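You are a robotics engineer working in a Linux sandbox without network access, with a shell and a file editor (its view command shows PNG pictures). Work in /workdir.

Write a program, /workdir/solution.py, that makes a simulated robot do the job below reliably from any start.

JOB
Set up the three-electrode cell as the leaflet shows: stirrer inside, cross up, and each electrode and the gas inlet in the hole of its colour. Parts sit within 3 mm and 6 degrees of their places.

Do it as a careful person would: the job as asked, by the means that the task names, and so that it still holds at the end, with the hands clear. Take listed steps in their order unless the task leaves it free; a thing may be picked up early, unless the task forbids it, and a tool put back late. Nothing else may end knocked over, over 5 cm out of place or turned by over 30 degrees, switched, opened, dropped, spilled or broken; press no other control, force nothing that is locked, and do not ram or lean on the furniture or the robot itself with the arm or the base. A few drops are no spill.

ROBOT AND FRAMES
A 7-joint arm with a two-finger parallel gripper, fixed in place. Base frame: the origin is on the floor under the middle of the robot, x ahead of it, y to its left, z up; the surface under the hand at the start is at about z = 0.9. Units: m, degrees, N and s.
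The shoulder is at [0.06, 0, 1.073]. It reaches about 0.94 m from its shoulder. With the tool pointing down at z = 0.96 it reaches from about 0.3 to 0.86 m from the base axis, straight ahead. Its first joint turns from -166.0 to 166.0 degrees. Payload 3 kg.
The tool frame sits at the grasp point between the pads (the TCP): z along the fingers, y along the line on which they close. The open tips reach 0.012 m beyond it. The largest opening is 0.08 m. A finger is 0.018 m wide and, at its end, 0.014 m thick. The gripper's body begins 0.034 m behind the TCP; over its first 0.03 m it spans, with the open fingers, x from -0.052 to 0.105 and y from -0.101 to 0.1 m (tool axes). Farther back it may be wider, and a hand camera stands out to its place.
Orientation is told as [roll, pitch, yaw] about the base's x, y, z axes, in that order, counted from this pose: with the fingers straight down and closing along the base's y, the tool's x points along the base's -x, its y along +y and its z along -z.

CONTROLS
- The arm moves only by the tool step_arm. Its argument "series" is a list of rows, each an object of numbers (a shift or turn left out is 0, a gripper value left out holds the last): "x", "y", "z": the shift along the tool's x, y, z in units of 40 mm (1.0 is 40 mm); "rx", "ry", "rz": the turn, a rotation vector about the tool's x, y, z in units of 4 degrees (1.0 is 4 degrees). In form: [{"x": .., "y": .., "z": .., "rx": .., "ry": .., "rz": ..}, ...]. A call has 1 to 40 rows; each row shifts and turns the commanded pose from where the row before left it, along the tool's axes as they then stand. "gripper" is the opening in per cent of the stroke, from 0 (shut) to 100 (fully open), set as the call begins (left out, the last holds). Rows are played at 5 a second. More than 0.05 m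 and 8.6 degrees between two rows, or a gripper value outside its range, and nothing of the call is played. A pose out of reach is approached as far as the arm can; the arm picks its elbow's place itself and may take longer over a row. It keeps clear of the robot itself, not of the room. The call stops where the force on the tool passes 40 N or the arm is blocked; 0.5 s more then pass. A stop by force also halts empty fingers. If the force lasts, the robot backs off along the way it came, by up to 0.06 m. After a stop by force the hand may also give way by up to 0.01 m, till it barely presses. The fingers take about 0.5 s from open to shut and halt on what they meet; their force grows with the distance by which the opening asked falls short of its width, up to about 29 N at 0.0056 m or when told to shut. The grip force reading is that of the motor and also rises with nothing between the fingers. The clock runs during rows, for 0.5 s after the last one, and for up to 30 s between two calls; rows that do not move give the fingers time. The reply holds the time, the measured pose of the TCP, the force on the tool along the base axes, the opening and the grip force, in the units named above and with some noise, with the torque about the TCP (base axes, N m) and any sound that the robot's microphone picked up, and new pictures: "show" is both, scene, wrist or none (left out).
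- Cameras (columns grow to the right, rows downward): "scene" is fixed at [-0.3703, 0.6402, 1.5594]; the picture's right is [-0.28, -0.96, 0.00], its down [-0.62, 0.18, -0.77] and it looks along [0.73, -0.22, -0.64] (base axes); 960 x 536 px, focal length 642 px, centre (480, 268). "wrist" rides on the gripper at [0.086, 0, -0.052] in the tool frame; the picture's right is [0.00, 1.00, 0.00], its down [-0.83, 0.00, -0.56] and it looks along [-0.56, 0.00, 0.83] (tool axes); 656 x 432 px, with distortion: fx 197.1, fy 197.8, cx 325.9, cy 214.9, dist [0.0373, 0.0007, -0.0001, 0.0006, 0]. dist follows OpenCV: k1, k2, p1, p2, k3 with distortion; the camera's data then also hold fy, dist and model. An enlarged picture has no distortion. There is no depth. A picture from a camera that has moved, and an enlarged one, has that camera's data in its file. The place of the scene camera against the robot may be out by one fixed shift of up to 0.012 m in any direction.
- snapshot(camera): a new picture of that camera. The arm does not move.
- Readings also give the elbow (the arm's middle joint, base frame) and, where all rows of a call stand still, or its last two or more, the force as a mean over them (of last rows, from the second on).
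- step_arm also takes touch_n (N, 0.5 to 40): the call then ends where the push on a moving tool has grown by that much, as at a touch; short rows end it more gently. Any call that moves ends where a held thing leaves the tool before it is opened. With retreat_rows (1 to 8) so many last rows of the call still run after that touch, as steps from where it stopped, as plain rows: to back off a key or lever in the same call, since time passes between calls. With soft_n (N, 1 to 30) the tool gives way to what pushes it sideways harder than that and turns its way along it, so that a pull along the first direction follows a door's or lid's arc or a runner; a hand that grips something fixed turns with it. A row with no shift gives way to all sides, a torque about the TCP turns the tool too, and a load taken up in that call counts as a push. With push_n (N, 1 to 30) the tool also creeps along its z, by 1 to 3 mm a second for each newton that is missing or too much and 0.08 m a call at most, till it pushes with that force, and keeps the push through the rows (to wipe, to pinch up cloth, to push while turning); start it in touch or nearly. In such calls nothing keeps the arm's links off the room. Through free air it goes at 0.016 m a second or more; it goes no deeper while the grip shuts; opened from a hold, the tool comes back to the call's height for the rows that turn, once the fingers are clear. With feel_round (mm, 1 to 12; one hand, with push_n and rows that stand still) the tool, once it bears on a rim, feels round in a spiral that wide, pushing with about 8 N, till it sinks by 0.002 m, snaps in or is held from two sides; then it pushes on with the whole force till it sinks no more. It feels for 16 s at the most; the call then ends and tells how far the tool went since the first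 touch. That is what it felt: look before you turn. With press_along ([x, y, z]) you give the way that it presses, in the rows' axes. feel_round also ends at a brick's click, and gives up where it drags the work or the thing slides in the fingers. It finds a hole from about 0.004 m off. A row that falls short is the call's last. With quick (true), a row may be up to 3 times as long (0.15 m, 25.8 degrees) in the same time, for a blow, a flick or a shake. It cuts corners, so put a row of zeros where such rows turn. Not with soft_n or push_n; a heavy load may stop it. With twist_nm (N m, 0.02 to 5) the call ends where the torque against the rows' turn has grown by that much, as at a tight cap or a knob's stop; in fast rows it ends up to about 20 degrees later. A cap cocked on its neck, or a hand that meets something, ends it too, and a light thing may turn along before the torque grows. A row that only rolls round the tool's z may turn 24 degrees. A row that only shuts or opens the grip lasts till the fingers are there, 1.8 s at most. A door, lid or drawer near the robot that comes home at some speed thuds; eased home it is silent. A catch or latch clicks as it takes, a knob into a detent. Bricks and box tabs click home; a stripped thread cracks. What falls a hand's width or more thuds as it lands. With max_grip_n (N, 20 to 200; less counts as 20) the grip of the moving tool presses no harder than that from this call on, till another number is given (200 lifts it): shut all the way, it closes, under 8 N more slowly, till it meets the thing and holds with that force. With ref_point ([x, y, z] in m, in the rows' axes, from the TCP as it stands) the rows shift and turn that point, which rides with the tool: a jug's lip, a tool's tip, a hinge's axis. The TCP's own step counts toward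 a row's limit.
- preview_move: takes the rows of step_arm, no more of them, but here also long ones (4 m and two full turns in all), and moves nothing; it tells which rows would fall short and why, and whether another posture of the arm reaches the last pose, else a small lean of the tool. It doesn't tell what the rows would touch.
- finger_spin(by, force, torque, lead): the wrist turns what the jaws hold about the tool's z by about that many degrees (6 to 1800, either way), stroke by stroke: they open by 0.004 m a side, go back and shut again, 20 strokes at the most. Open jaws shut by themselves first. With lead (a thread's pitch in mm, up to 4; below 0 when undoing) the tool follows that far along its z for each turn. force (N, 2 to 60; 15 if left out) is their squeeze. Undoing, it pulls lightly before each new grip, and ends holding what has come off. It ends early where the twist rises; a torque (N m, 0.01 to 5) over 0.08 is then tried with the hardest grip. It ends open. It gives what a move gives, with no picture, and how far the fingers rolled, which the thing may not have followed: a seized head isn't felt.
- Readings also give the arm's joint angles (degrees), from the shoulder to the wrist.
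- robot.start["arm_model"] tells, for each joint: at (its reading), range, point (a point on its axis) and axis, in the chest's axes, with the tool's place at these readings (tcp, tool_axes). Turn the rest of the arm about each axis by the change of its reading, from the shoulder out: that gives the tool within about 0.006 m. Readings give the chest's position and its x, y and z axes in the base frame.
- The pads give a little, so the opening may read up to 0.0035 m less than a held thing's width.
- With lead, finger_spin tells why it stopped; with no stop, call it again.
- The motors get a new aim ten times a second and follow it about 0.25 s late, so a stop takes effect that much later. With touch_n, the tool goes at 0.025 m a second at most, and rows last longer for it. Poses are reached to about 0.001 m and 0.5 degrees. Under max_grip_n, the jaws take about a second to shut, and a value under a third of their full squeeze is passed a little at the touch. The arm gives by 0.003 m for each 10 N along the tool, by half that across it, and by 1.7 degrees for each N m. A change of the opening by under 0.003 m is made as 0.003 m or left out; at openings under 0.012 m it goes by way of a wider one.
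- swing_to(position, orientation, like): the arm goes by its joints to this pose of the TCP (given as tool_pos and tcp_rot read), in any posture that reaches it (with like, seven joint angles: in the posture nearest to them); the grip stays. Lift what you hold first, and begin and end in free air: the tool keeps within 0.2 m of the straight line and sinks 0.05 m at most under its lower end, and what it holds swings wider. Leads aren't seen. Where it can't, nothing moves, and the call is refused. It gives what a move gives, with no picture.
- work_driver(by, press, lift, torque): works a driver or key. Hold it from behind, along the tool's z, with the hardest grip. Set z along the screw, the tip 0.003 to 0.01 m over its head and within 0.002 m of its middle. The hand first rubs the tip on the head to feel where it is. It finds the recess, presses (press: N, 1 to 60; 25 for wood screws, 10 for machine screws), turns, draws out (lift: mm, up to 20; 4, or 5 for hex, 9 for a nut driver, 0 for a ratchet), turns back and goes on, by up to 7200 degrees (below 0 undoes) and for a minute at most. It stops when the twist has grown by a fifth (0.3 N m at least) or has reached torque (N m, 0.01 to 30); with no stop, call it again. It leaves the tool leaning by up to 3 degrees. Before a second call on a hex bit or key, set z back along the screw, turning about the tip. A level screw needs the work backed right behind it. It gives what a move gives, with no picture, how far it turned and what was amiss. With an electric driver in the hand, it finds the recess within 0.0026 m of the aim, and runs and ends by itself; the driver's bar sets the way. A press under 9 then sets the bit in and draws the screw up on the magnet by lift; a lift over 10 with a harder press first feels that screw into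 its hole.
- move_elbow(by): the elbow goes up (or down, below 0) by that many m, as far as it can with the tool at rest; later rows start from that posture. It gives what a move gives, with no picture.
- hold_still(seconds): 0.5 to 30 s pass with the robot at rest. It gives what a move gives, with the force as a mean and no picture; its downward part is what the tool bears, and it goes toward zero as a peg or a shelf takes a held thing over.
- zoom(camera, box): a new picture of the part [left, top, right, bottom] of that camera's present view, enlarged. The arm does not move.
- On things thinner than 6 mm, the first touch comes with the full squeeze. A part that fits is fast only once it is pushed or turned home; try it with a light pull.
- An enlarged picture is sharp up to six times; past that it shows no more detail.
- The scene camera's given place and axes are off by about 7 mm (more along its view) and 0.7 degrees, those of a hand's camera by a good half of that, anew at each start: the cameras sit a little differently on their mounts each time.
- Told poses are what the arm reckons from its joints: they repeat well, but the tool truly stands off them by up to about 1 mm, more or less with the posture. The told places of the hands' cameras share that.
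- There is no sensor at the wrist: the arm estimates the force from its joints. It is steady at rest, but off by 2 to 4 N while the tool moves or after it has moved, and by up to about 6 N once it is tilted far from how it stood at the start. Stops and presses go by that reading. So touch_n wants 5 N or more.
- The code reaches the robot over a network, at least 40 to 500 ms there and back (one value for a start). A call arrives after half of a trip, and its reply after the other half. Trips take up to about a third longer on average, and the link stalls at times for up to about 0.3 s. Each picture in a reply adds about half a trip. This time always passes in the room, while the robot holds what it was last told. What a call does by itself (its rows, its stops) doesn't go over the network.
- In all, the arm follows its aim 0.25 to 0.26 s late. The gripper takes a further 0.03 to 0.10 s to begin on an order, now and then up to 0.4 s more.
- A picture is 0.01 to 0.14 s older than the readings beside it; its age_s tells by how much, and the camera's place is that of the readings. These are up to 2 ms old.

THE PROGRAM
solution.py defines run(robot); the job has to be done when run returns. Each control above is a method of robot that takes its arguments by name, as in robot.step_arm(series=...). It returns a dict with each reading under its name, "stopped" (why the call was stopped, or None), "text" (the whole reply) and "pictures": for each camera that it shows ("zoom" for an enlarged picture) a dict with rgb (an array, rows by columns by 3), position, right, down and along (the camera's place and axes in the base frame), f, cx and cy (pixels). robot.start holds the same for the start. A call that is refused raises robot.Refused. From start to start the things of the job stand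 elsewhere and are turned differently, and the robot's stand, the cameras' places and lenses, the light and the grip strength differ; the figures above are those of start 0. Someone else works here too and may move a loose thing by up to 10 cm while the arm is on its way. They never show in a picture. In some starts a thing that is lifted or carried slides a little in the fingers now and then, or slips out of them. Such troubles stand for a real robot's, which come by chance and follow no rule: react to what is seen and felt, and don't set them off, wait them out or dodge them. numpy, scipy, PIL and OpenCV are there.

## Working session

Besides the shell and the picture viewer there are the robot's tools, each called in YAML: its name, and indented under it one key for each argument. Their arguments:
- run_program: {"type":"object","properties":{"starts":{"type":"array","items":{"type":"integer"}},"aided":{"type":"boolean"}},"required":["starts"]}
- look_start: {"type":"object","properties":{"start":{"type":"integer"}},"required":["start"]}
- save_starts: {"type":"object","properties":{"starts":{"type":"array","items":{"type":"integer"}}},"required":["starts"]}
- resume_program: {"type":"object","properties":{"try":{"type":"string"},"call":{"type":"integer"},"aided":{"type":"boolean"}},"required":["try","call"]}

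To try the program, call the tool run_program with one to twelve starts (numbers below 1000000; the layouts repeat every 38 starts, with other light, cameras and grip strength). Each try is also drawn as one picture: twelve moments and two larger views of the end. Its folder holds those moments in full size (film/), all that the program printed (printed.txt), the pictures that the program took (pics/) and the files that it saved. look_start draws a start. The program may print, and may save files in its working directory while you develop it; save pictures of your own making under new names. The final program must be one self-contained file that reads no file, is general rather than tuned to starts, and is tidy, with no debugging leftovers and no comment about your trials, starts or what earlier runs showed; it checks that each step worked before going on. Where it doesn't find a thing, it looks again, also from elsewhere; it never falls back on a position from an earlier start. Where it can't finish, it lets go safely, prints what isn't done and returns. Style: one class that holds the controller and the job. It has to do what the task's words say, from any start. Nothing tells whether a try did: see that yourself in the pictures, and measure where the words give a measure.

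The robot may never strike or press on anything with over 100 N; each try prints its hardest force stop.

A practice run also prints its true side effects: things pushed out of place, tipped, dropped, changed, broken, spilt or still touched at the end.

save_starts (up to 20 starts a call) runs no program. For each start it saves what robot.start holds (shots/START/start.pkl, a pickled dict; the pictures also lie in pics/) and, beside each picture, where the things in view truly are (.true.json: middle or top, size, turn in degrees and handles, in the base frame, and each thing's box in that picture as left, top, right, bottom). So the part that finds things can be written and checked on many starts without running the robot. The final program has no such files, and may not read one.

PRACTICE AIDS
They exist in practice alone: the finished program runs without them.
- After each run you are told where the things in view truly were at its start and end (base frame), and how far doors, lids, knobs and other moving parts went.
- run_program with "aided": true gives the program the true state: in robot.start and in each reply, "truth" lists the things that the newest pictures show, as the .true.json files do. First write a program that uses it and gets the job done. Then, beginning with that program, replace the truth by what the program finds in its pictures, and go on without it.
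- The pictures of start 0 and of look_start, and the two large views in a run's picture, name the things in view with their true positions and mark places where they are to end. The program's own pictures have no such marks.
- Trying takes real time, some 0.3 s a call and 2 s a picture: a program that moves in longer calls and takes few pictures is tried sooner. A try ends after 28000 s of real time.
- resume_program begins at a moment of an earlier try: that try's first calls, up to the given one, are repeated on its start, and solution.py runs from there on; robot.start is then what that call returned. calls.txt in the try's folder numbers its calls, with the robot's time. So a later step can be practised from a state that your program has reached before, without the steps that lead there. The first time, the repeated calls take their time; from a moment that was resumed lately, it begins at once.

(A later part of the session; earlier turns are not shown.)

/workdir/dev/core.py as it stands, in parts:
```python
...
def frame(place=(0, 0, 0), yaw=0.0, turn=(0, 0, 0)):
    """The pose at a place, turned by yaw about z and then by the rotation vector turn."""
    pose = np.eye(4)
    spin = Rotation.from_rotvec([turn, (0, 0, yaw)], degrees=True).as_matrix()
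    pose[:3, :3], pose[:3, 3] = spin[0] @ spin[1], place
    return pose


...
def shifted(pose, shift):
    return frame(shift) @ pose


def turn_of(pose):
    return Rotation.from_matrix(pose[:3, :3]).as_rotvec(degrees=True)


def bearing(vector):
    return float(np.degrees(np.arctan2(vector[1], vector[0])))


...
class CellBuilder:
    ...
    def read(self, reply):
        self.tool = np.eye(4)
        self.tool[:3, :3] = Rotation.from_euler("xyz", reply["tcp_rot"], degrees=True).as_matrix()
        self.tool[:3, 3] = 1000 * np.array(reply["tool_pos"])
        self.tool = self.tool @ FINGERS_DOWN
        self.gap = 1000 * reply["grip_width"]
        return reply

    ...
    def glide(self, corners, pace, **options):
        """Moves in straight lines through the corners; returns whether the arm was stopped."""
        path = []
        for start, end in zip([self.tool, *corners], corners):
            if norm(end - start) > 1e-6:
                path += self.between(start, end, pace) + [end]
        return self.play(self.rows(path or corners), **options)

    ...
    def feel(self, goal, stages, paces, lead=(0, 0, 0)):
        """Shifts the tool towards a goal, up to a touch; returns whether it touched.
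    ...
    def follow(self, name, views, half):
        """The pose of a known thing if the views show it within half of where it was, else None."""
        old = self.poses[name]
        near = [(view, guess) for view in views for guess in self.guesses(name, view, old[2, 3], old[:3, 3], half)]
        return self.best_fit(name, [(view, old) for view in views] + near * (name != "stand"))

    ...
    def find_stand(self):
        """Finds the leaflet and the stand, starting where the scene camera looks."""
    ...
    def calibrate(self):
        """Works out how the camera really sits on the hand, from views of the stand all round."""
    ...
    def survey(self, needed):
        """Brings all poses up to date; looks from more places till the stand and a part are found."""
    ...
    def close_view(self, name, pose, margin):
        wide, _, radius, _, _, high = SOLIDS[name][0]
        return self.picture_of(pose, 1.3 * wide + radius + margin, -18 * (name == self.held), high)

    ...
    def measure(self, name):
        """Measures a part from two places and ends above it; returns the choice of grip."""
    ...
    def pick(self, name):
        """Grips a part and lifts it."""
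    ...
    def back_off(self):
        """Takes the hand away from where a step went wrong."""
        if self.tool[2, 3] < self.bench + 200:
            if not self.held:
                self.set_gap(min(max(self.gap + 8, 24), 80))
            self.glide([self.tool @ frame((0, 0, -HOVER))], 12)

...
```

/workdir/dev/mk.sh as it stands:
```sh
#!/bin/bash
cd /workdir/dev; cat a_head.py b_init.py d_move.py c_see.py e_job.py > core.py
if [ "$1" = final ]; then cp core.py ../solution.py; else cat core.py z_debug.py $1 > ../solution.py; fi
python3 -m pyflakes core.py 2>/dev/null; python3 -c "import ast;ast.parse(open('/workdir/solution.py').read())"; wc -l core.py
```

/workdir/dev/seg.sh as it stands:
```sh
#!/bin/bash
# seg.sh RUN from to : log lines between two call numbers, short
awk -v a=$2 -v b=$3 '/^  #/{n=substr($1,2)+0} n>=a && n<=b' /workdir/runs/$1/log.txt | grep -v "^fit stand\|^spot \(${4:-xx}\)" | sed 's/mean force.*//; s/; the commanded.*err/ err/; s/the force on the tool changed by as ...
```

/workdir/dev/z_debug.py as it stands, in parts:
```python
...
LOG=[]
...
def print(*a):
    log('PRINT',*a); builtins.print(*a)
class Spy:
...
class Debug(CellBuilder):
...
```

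run_program:
  starts: [0,16]
  aided: true

```text
start 0: the program ran to its end; ended at 138 s after 88 calls; force stops 0; side effects: none; picture: runs/021_start0/film.png
truly, at the start (base frame, m): cell stand middle [0.325, 0.544, 0.957], turned -52.0 degrees; glass cell middle [0.112, 0.605, 0.93], turned 64.0 degrees; stirrer disc middle [0.071, 0.702, 0.907], turned 132.0 degrees; cell lid middle [0.284, 0.706, 0.909], turned 8.0 degrees; reference electrode middle [0.423, 0.42, 0.953], turned -73.0 degrees; working electrode middle [0.434, 0.382, 0.953], turned -73.0 degrees; gas inlet middle [0.446, 0.343, 0.954], turned -73.0 degrees; counter electrode middle [0.457, 0.305, 0.953], turned -73.0 degrees; electrode holder middle [0.44, 0.363, 0.93], turned -73.0 degrees
truly, at the end (base frame, m): cell stand middle [0.325, 0.544, 0.957], turned -52.0 degrees; glass cell middle [0.112, 0.605, 0.93], turned 64.0 degrees; stirrer disc middle [0.068, 0.703, 0.911], turned 90.0 degrees; cell lid middle [0.284, 0.706, 0.909], turned 8.0 degrees; reference electrode middle [0.423, 0.42, 0.953], turned -73.0 degrees; working electrode middle [0.434, 0.382, 0.953], turned -73.0 degrees; gas inlet middle [0.446, 0.343, 0.954], turned -73.0 degrees; counter electrode middle [0.457, 0.305, 0.953], turned -73.0 degrees; lid rest middle [0.172, 0.766, 0.903], turned -45.0 degrees
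lost 7 {'name': 'stirrer disc', 'centre': [0.068, 0.703, 0.911], 'size': [0.022, 0.022, 0.013], 'yaw': 90.0, 'tilt': 90, 'foot_top_z': [0.895, 0.927]}
5.4 0.1,0.3,-0 | -0.0,0.3,0
7 0.1,16.4,1

start 16: the program ran to its end; ended at 652 s after 440 calls; force stops 0; side effects: none; picture: runs/021_start16/film.png
truly, at the start (base frame, m): cell stand middle [0.443, 0.44, 0.957], turned 109.0 degrees; glass cell middle [0.339, 0.551, 0.93], turned 11.0 degrees; stirrer disc middle [0.226, 0.526, 0.907], turned -34.0 degrees; cell lid middle [0.268, 0.743, 0.909], turned -104.0 degrees; reference electrode middle [0.527, 0.284, 0.953], turned -33.0 degrees; working electrode middle [0.561, 0.263, 0.953], turned -33.0 degrees; gas inlet middle [0.594, 0.241, 0.954], turned -33.0 degrees; counter electrode middle [0.628, 0.22, 0.953], turned -33.0 degrees; lid rest middle [0.278, 0.66, 0.903], turned -45.0 degrees
truly, at the end (base frame, m): cell stand middle [0.443, 0.44, 0.957], turned 109.0 degrees; glass cell middle [0.339, 0.551, 0.93], turned 11.0 degrees; stirrer disc middle [0.228, 0.525, 0.911], turned 22.0 degrees; cell lid middle [0.268, 0.743, 0.909], turned -104.0 degrees; reference electrode middle [0.527, 0.284, 0.953], turned -33.0 degrees; working electrode middle [0.561, 0.263, 0.953], turned -33.0 degrees; gas inlet middle [0.594, 0.241, 0.954], turned -33.0 degrees; counter electrode middle [0.628, 0.22, 0.953], turned -33.0 degrees; lid rest middle [0.278, 0.66, 0.903], turned -45.0 degrees; electrode cell leaflet middle [0.587, 0.582, 1.033], turned -46.0 degrees
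two views of the stirrer do not agree 416
lost 5.4 {'name': 'stirrer disc', 'centre': [0.228, 0.525, 0.911], 'size': [0.022, 0.022, 0.013], 'yaw': 22.0, 'tilt': 90, 'foot_top_z': [0.896, 0.926]}
5.4 0.4,0.0,0 | -0.2,-0.2,0 | -0.7,0.0,0 | -0.4,18.3,-1 | -0.6,-0.1,0 | 0.1,-0.2,-0 | -0.1,0.0,-0 | 0.1,0.3,0 | -0.2,-0.2,0 | -0.2,0.1,-0 | -0.7,-0.1,0
7 0.8,-0.3,-0 | -1.5,5.7,-0 | 0.3,-0.2,0 | 0.6,0.0,0 | -0.5,-25.2,1 | 0.1,0.1,0 | -0.5,19.3,-1 | 0.4,0.1,-0 | 1.3,5.3,1 | 0.1,0.3,0 | -0.3,0.3,0
4.4 -0.1,0.3,0
```

```bash
cd /workdir; cat > dev/x1.py <<'E'
def run(robot):
    global print
    spy=Spy(robot); c=Debug(spy); print=log
    c.glide([shifted(c.tool, (0, 0, max(1255 - c.tool[2, 3], 0)))], 40)
    c.find_stand(); c.calibrate(); c.survey('stirrer')
    home=c.poses['stirrer'].copy(); out={}; H=16
    og=c.set_gap
    def set_gap(gap):
        og(gap)
        if gap==0 and mode=='double': og(c.gap+5); og(0)
    c.set_gap=set_gap
    for k in range(36):
      try:
        mode=('single','double')[k%2]
        c.pick('stirrer')
        place=frame((*home[:2,3],c.bench+H),bearing(c.picked_from[:3,0]))
        c.feel(place@inv(c.in_hand),[(0,0,3),(0,0,0)],(5,3))
        c.close_view('stirrer',c.tool@c.in_hand,4); T=spy.truth['stirrer disc']; w=c.gap
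        before=c.tool@c.in_hand; c.held=None
        c.set_gap(c.gap+4.4)
        c.poses['stirrer']=shifted(before,(0,0,-H)); c.glide([c.tool@frame((0,0,-45))],12)
        p=c.follow('stirrer',[c.close_view('stirrer',c.poses['stirrer'],20)],25)
        if p is None: builtins.print('lost',mode,T['tilt']); break
        d=(inv(c.tool)@p-inv(c.tool)@c.poses['stirrer'])[:2,3]
        out.setdefault(mode,[]).append(f't{T["tilt"]} w{w:.1f} {d[1]:.1f}'); c.poses['stirrer']=p
      except RuntimeError as e:
        builtins.print(e,spy.n); c.back_off(); c.survey('stirrer')
    for m in out: builtins.print(m,' | '.join(out[m]))
    open('log.txt','w').write('\n'.join(LOG)+'\n'); pickle.dump((c.views,c.fits),open('views.pkl','wb'))
E
dev/mk.sh x1.py; dev/seg.sh 021_start16 408 416 | cut -c1-130
```

```text
1097 core.py
 #408 t608 3 {touch_n: 7.0} [225.8 526.4 950.7] [-0.2, -0.2, 11.2] F [-0.9, 0.6, 0.3] w 0.015 32.4 err [-1. 0.3 -0.4]
MOVED stirrer disc t608-610 cur None [ 0. 0. -28.] 0.0 0
 #409 t610 4 {gripper: 27.5} [225.8 526.4 950.7] [-0.2, -0.2, 11.2] F [-0.9, 0.5, 0.4] w 0.0221 0.0 
 #410 t611 5 [225.5 526.5 995.3] [-0.2, -0.2, 11.2] F [-0.1, 0.2, -1.7] w 0.0221 0.0 err [-0.1 -0. -0.4]
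spot stirrer [411] 2 ERR -0.2 -0.4 0.2 a0.3 lean 0.0/0
 #412 t613 3 [ 211.9 600.6 1011.7] [0.0, 0.3, 11.2] F [-1.6, -1.1, 1.6] w 0.0221 0.1 err [ 0.8 -0.3 -0.3]
 #413 t615 4 {gripper: 100.0} [ 212. 600.6 1011.8] [0.1, 0.3, 11.1] F [-1.7, -1.1, 1.7] w 0.08 0.0 
spot stirrer [414] 3 ERR -0.5 -0.3 0.2 a0.3 lean 0.0/0
 #415 t617 3 [226.3 526.2 992.8] [0.1, -0.3, 11.2] F [-0.4, -0.3, -1.8] w 0.08 0.1 err [0.7 0.6 0.8]
grip stirrer r 552 roll -61 slant 0 (30, True) room 36.2
spot stirrer [416] 2 ERR 0.2 -0.6 0.2 a0.2 lean 0.0/0
fit stirrer [414, 416] share 0.47 moved [-0.8 0.2 0.4] ERR -0.4 -0.3 0.2 a0.2 lean 0.0/0
```

run_program:
  starts: [0,16]
  aided: true

```text
start 0: the program ran to its end; ended at 941 s after 704 calls; force stops 0; side effects: none; picture: runs/022_start0/film.png
truly, at the start (base frame, m): cell stand middle [0.325, 0.544, 0.957], turned -52.0 degrees; glass cell middle [0.112, 0.605, 0.93], turned 64.0 degrees; stirrer disc middle [0.071, 0.702, 0.907], turned 132.0 degrees; cell lid middle [0.284, 0.706, 0.909], turned 8.0 degrees; reference electrode middle [0.423, 0.42, 0.953], turned -73.0 degrees; working electrode middle [0.434, 0.382, 0.953], turned -73.0 degrees; gas inlet middle [0.446, 0.343, 0.954], turned -73.0 degrees; counter electrode middle [0.457, 0.305, 0.953], turned -73.0 degrees; electrode holder middle [0.44, 0.363, 0.93], turned -73.0 degrees
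truly, at the end (base frame, m): cell stand middle [0.325, 0.544, 0.957], turned -52.0 degrees; glass cell middle [0.036, 0.653, 0.93], turned 64.0 degrees; stirrer disc middle [0.073, 0.701, 0.907], turned 126.0 degrees; cell lid middle [0.284, 0.706, 0.909], turned 8.0 degrees; reference electrode middle [0.423, 0.42, 0.953], turned -73.0 degrees; working electrode middle [0.434, 0.382, 0.953], turned -73.0 degrees; gas inlet middle [0.446, 0.343, 0.954], turned -73.0 degrees; counter electrode middle [0.457, 0.305, 0.953], turned -73.0 degrees; lid rest middle [0.172, 0.766, 0.903], turned -45.0 degrees
single t0 w15.0 0.6 | t0 w15.0 0.5 | t1 w15.0 0.5 | t1 w15.0 5.0 | t1 w15.0 -0.0 | t0 w15.0 0.2 | t1 w15.0 0.6 | t0 w15.0 0.2 | t0 w15.0 0.3 | t0 w15.0 0.3 | t0 w15.0 0.5 | t0 w15.0 0.1 | t1 w15.0 0.4 | t1 w15.0 10.0 | t0 w15.0 0.3 | t0 w15.0 0.2 | t0 w15.0 0.4 | t1 w15.0 13.1
double t0 w15.0 0.4 | t0 w15.0 0.4 | t0 w15.0 0.1 | t0 w15.0 0.0 | t0 w15.0 0.3 | t0 w15.0 0.5 | t0 w15.0 -0.7 | t0 w15.0 0.5 | t1 w15.4 -0.3 | t0 w15.0 0.3 | t0 w15.0 0.2 | t0 w15.0 0.2 | t1 w15.0 0.8 | t0 w15.0 0.2 | t0 w15.0 0.5 | t0 w15.0 -3.6 | t0 w15.0 -0.2 | t0 w15.0 0.3

start 16: the program ran to its end; ended at 1018 s after 704 calls; force stops 0; side effects: none; picture: runs/022_start16/film.png
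truly, at the start (base frame, m): cell stand middle [0.443, 0.44, 0.957], turned 109.0 degrees; glass cell middle [0.339, 0.551, 0.93], turned 11.0 degrees; stirrer disc middle [0.226, 0.526, 0.907], turned -34.0 degrees; cell lid middle [0.268, 0.743, 0.909], turned -104.0 degrees; reference electrode middle [0.527, 0.284, 0.953], turned -33.0 degrees; working electrode middle [0.561, 0.263, 0.953], turned -33.0 degrees; gas inlet middle [0.594, 0.241, 0.954], turned -33.0 degrees; counter electrode middle [0.628, 0.22, 0.953], turned -33.0 degrees; lid rest middle [0.278, 0.66, 0.903], turned -45.0 degrees
truly, at the end (base frame, m): cell stand middle [0.443, 0.44, 0.957], turned 109.0 degrees; glass cell middle [0.339, 0.551, 0.93], turned 11.0 degrees; stirrer disc middle [0.227, 0.527, 0.907], turned -30.0 degrees; cell lid middle [0.268, 0.743, 0.909], turned -104.0 degrees; reference electrode middle [0.527, 0.284, 0.953], turned -33.0 degrees; working electrode middle [0.561, 0.263, 0.953], turned -33.0 degrees; gas inlet middle [0.594, 0.241, 0.954], turned -33.0 degrees; counter electrode middle [0.628, 0.22, 0.953], turned -33.0 degrees; lid rest middle [0.278, 0.66, 0.903], turned -45.0 degrees; electrode cell leaflet middle [0.587, 0.582, 1.033], turned -46.0 degrees
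single t0 w15.0 0.0 | t0 w15.0 0.2 | t0 w15.0 0.0 | t1 w15.0 -0.6 | t0 w15.0 -0.5 | t0 w15.2 -4.9 | t0 w15.0 -0.0 | t1 w15.0 0.3 | t0 w15.0 0.1 | t0 w15.0 -0.2 | t0 w15.0 0.0 | t0 w15.0 -0.1 | t0 w15.0 -0.1 | t0 w15.0 -0.0 | t0 w15.0 0.2 | t0 w15.0 -0.5 | t0 w15.0 -0.0 | t0 w15.0 0.2
double t0 w15.0 -0.2 | t0 w15.0 -0.1 | t0 w15.0 -0.0 | t0 w15.0 0.4 | t0 w15.0 -0.3 | t0 w15.0 0.0 | t0 w15.0 -0.1 | t0 w15.0 -0.5 | t0 w15.0 -0.2 | t0 w15.0 -0.0 | t0 w15.0 -0.0 | t0 w15.0 -0.2 | t0 w15.0 0.1 | t0 w15.0 -0.1 | t0 w15.0 0.3 | t0 w15.0 -0.3 | t0 w15.2 0.0 | t0 w15.0 0.0
```

```bash
cd /workdir; cat > dev/x1.py <<'E'
MODES=dict(base=(9.8,0,4.4,1),slow=(9.8,0,1.7,1),soft=(9.8,14,4.4,1),shallow=(11.2,0,4.4,1),deep=(9.1,0,4.4,1))
def run(robot):
    global print
    spy=Spy(robot); c=Debug(spy); print=log
    c.glide([shifted(c.tool, (0, 0, max(1255 - c.tool[2, 3], 0)))], 40)
    c.find_stand(); c.calibrate(); c.survey('stirrer'); grip=c.measure('stirrer')[0]
    home=c.poses['stirrer'].copy(); p=home; out={}; H=16; c.set_gap(30); ws={}
    for k in range(120):
        mode=list(MODES)[k%len(MODES)]; tips,shut,by,n=MODES[mode]
        goal=shifted(p@grip,(0,0,tips-9.8))
        c.glide([shifted(goal,(0,0,12))],10); c.feel(goal,[(0,0,5),(0,0,0)],(5,3))
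        for j in range(n):
            if j: c.set_gap(c.gap+5)
            c.set_gap(shut)
        ih=inv(c.tool)@p; ih[1,3]=0; w=c.gap; f=spy.last['finger_force']
        c.glide([frame((*home[:2,3],p[2,3]+H),bearing(p[:3,0]))@inv(ih)],8)
        before=c.tool@ih
        c.set_gap(c.gap+by); ws[mode]=(w,f,c.gap); c.set_gap(30)
        c.poses['stirrer']=shifted(before,(0,0,-H)); c.glide([c.tool@frame((0,0,-35))],12)
        p=c.follow('stirrer',[c.close_view('stirrer',c.poses['stirrer'],20)],25)
        if p is None: builtins.print('lost',mode); break
        p=frame((*p[:2,3],home[2,3]),bearing(p[:3,0])+90*round(turn_of(inv(p)@before)[2]/90))
        d=(inv(c.tool)@p-inv(c.tool)@c.poses['stirrer'])[:2,3]
        out.setdefault(mode,[]).append(norm(d))
    for m in out: builtins.print(m,len(out[m]),np.round(ws[m],1),np.sort(out[m])[::-1][:7].round(1))
E
dev/mk.sh x1.py
```

```text
1097 core.py
```

run_program:
  starts: [0,16]

```text
start 0: the program ran to its end; ended at 1539 s after 1106 calls; force stops 0; side effects: none; picture: runs/023_start0/film.png
truly, at the start (base frame, m): cell stand middle [0.325, 0.544, 0.957], turned -52.0 degrees; glass cell middle [0.112, 0.605, 0.93], turned 64.0 degrees; stirrer disc middle [0.071, 0.702, 0.907], turned 132.0 degrees; cell lid middle [0.284, 0.706, 0.909], turned 8.0 degrees; reference electrode middle [0.423, 0.42, 0.953], turned -73.0 degrees; working electrode middle [0.434, 0.382, 0.953], turned -73.0 degrees; gas inlet middle [0.446, 0.343, 0.954], turned -73.0 degrees; counter electrode middle [0.457, 0.305, 0.953], turned -73.0 degrees; electrode holder middle [0.44, 0.363, 0.93], turned -73.0 degrees
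truly, at the end (base frame, m): cell stand middle [0.325, 0.544, 0.957], turned -52.0 degrees; glass cell middle [0.112, 0.605, 0.93], turned 64.0 degrees; stirrer disc middle [0.072, 0.702, 0.907], turned 122.0 degrees; cell lid middle [0.284, 0.706, 0.909], turned 8.0 degrees; reference electrode middle [0.423, 0.42, 0.953], turned -73.0 degrees; working electrode middle [0.434, 0.382, 0.953], turned -73.0 degrees; lid rest middle [0.172, 0.766, 0.903], turned -45.0 degrees
base 24 [15.  28.5 19.2] [4.6 1.8 1.6 1.4 1.  1.  0.9]
slow 24 [15.  29.  17.1] [17.  16.5 12.1  2.1  2.1  1.7  1.6]
soft 24 [15.4 18.6 19.2] [5.1 1.7 1.1 1.  0.9 0.8 0.8]
shallow 24 [15.  29.4 19.2] [12.9  1.9  1.7  1.7  1.6  1.6  1.4]
deep 24 [15.  29.1 19.2] [12.5  7.7  5.7  4.6  2.9  1.9  1.2]

start 16: the program ran to its end; ended at 1667 s after 1106 calls; force stops 0; side effects: none; picture: runs/023_start16/film.png
truly, at the start (base frame, m): cell stand middle [0.443, 0.44, 0.957], turned 109.0 degrees; glass cell middle [0.339, 0.551, 0.93], turned 11.0 degrees; stirrer disc middle [0.226, 0.526, 0.907], turned -34.0 degrees; cell lid middle [0.268, 0.743, 0.909], turned -104.0 degrees; reference electrode middle [0.527, 0.284, 0.953], turned -33.0 degrees; working electrode middle [0.561, 0.263, 0.953], turned -33.0 degrees; gas inlet middle [0.594, 0.241, 0.954], turned -33.0 degrees; counter electrode middle [0.628, 0.22, 0.953], turned -33.0 degrees; lid rest middle [0.278, 0.66, 0.903], turned -45.0 degrees
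truly, at the end (base frame, m): cell stand middle [0.443, 0.44, 0.957], turned 109.0 degrees; glass cell middle [0.339, 0.551, 0.93], turned 11.0 degrees; stirrer disc middle [0.226, 0.526, 0.907], turned -77.0 degrees; cell lid middle [0.268, 0.743, 0.909], turned -104.0 degrees; reference electrode middle [0.527, 0.284, 0.953], turned -33.0 degrees; working electrode middle [0.561, 0.263, 0.953], turned -33.0 degrees; gas inlet middle [0.594, 0.241, 0.954], turned -33.0 degrees; counter electrode middle [0.628, 0.22, 0.953], turned -33.0 degrees; lid rest middle [0.278, 0.66, 0.903], turned -45.0 degrees; electrode cell leaflet middle [0.587, 0.582, 1.033], turned -46.0 degrees; electrode holder middle [0.578, 0.252, 0.93], turned -33.0 degrees
base 24 [15.  31.8 19. ] [12.4 10.4  8.3  4.7  4.   3.8  3.7]
slow 24 [15.  32.3 17.1] [16.6 14.3 13.  11.4  5.5  4.8  3.4]
soft 24 [15.4 17.7 19.4] [2.2 1.9 1.6 1.4 1.  1.  1. ]
shallow 24 [15.  31.8 19. ] [16.3 11.   2.3  1.7  1.5  1.2  0.8]
deep 24 [15.2 32.1 19.2] [12.7  5.   5.   4.2  3.7  3.3  2.9]
```

```bash
cd /workdir; python3 - <<'E'
s=open('dev/x1.py').read()
s=s.replace(s.split('\n')[0],"MODES=dict(s14=(9.8,14,0),s152=(9.8,15.2,0),ease=(9.8,0,15.2),s152sh=(10.6,15.2,0))")
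s=s.replace("tips,shut,by,n=MODES[mode]","tips,shut,ease=MODES[mode]; by=4.2; n=1").replace("range(120)","range(64)")
s=s.replace("        before=c.tool@ih\n","        if ease: c.set_gap(ease); w=c.gap; f=spy.last['finger_force']\n        before=c.tool@ih\n").replace("[:7]","[:4]")
open('dev/x1.py','w').write(s)
E
dev/mk.sh x1.py
```

```text
1097 core.py
```

run_program:
  starts: [0,16,11,17]
  aided: true

```text
start 0: the program ran to its end; ended at 862 s after 618 calls; force stops 0; side effects: none; picture: runs/024_start0/film.png
truly, at the start (base frame, m): cell stand middle [0.325, 0.544, 0.957], turned -52.0 degrees; glass cell middle [0.112, 0.605, 0.93], turned 64.0 degrees; stirrer disc middle [0.071, 0.702, 0.907], turned 132.0 degrees; cell lid middle [0.284, 0.706, 0.909], turned 8.0 degrees; reference electrode middle [0.423, 0.42, 0.953], turned -73.0 degrees; working electrode middle [0.434, 0.382, 0.953], turned -73.0 degrees; gas inlet middle [0.446, 0.343, 0.954], turned -73.0 degrees; counter electrode middle [0.457, 0.305, 0.953], turned -73.0 degrees; electrode holder middle [0.44, 0.363, 0.93], turned -73.0 degrees
truly, at the end (base frame, m): cell stand middle [0.325, 0.544, 0.957], turned -52.0 degrees; glass cell middle [0.112, 0.605, 0.93], turned 64.0 degrees; stirrer disc middle [0.071, 0.702, 0.907], turned 130.0 degrees; cell lid middle [0.284, 0.706, 0.909], turned 8.0 degrees; reference electrode middle [0.423, 0.42, 0.953], turned -73.0 degrees; working electrode middle [0.434, 0.382, 0.953], turned -73.0 degrees; gas inlet middle [0.446, 0.343, 0.954], turned -73.0 degrees; counter electrode middle [0.457, 0.305, 0.953], turned -73.0 degrees; lid rest middle [0.172, 0.766, 0.903], turned -45.0 degrees
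s14 16 [15.4 18.2 19.2] [4.6 2.4 1.7 1.1]
s152 16 [15.  28.8 19.2] [9.6 1.1 0.9 0.8]
ease 16 [15.   0.  19.2] [17.1  2.4  1.1  1.1]
s152sh 16 [15.  29.3 19.2] [6.1 1.6 1.3 1. ]

start 16: the program ran to its end; ended at 930 s after 618 calls; force stops 0; side effects: none; picture: runs/024_start16/film.png
truly, at the start (base frame, m): cell stand middle [0.443, 0.44, 0.957], turned 109.0 degrees; glass cell middle [0.339, 0.551, 0.93], turned 11.0 degrees; stirrer disc middle [0.226, 0.526, 0.907], turned -34.0 degrees; cell lid middle [0.268, 0.743, 0.909], turned -104.0 degrees; reference electrode middle [0.527, 0.284, 0.953], turned -33.0 degrees; working electrode middle [0.561, 0.263, 0.953], turned -33.0 degrees; gas inlet middle [0.594, 0.241, 0.954], turned -33.0 degrees; counter electrode middle [0.628, 0.22, 0.953], turned -33.0 degrees; lid rest middle [0.278, 0.66, 0.903], turned -45.0 degrees
truly, at the end (base frame, m): cell stand middle [0.443, 0.44, 0.957], turned 109.0 degrees; glass cell middle [0.339, 0.551, 0.93], turned 11.0 degrees; stirrer disc middle [0.225, 0.525, 0.907], turned -37.0 degrees; cell lid middle [0.268, 0.743, 0.909], turned -104.0 degrees; reference electrode middle [0.527, 0.284, 0.953], turned -33.0 degrees; working electrode middle [0.561, 0.263, 0.953], turned -33.0 degrees; gas inlet middle [0.594, 0.241, 0.954], turned -33.0 degrees; counter electrode middle [0.628, 0.22, 0.953], turned -33.0 degrees; lid rest middle [0.278, 0.66, 0.903], turned -45.0 degrees; electrode cell leaflet middle [0.587, 0.582, 1.033], turned -46.0 degrees; electrode holder middle [0.578, 0.252, 0.93], turned -33.0 degrees
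s14 16 [15.4 18.  19.4] [4.9 1.4 1.2 1.1]
s152 16 [15.  31.8 19. ] [8.6 8.1 5.  1.3]
ease 16 [15.   0.1 19. ] [3.6 1.6 1.2 0.8]
s152sh 16 [15.  32.3 19. ] [3.2 1.  0.8 0.7]

start 11: the program crashed; ended at 31 s after 15 calls; force stops 0; side effects: none; picture: runs/024_start11/film.png
truly, at the start (base frame, m): cell stand middle [0.409, 0.535, 0.957], turned -49.0 degrees; glass cell middle [0.47, 0.379, 0.93], turned 122.0 degrees; stirrer disc middle [0.335, 0.657, 0.907], turned -94.0 degrees; cell lid middle [0.154, 0.653, 0.909], turned -32.0 degrees; reference electrode middle [0.533, 0.466, 0.953], turned -46.0 degrees; working electrode middle [0.561, 0.437, 0.953], turned -46.0 degrees; gas inlet middle [0.588, 0.408, 0.954], turned -46.0 degrees; counter electrode middle [0.616, 0.379, 0.953], turned -46.0 degrees; electrode holder middle [0.575, 0.423, 0.93], turned -46.0 degrees; electrode cell leaflet middle [0.627, 0.642, 1.033], turned -55.0 degrees
truly, at the end (base frame, m): cell stand middle [0.409, 0.535, 0.957], turned -49.0 degrees; glass cell middle [0.47, 0.379, 0.93], turned 122.0 degrees; stirrer disc middle [0.335, 0.657, 0.907], turned -94.0 degrees; cell lid middle [0.154, 0.653, 0.909], turned -32.0 degrees; reference electrode middle [0.533, 0.466, 0.953], turned -46.0 degrees; working electrode middle [0.561, 0.437, 0.953], turned -46.0 degrees; gas inlet middle [0.588, 0.408, 0.954], turned -46.0 degrees; counter electrode middle [0.616, 0.379, 0.953], turned -46.0 degrees; electrode holder middle [0.575, 0.423, 0.93], turned -46.0 degrees; electrode cell leaflet middle [0.627, 0.642, 1.033], turned -55.0 degrees; lid rest middle [0.243, 0.766, 0.903], turned -45.0 degrees
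Traceback (most recent call last):
  File "solution.py", line 1193, in run
    c.find_stand(); c.calibrate(); c.survey('stirrer'); grip=c.measure('stirrer')[0]
                    ~~~~~~~~~~~^^
  File "solution.py", line 1177, in calibrate
    m=s.mount.copy(); super().calibrate(); d=inv(m)@s.mount; log('mount',d[:3,3].round(1),turn_of(d).round(2),'bench',round(s.bench,2))
                      ~~~~~~~~~~~~~~~~~^^
  File "solution.py", line 719, in calibrate
    raise RuntimeError("the views of the stand do not agree")
RuntimeError: the views of the stand do not agree

start 17: the program ran to its end; ended at 942 s after 618 calls; force stops 0; side effects: none; picture: runs/024_start17/film.png
truly, at the start (base frame, m): cell stand middle [0.397, 0.519, 0.957], turned 23.0 degrees; glass cell middle [0.296, 0.686, 0.93], turned -42.0 degrees; stirrer disc middle [0.139, 0.569, 0.907], turned -48.0 degrees; cell lid middle [0.229, 0.61, 0.909], turned -25.0 degrees; reference electrode middle [0.445, 0.377, 0.953], turned -45.0 degrees; working electrode middle [0.474, 0.348, 0.953], turned -45.0 degrees; gas inlet middle [0.502, 0.32, 0.954], turned -45.0 degrees; counter electrode middle [0.53, 0.292, 0.953], turned -45.0 degrees
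truly, at the end (base frame, m): cell stand middle [0.397, 0.519, 0.957], turned 23.0 degrees; glass cell middle [0.296, 0.686, 0.93], turned -42.0 degrees; stirrer disc middle [0.139, 0.568, 0.907], turned -43.0 degrees; cell lid middle [0.229, 0.61, 0.909], turned -25.0 degrees; reference electrode middle [0.445, 0.377, 0.953], turned -45.0 degrees; working electrode middle [0.474, 0.348, 0.953], turned -45.0 degrees; gas inlet middle [0.502, 0.32, 0.954], turned -45.0 degrees; counter electrode middle [0.53, 0.292, 0.953], turned -45.0 degrees; lid rest middle [0.243, 0.766, 0.903], turned -45.0 degrees; electrode holder middle [0.488, 0.334, 0.93], turned -45.0 degrees; electrode cell leaflet middle [0.586, 0.655, 1.033], turned -39.0 degrees
s14 16 [15.3 19.6 19.3] [8.4 5.  1.9 1.1]
s152 16 [15.1 30.3 19. ] [10.8  5.8  2.1  1.3]
ease 16 [15.3  0.  19.3] [5.6 3.1 1.5 0.9]
s152sh 16 [15.1 29.8 19. ] [4.7 3.3 1.7 1.3]
```

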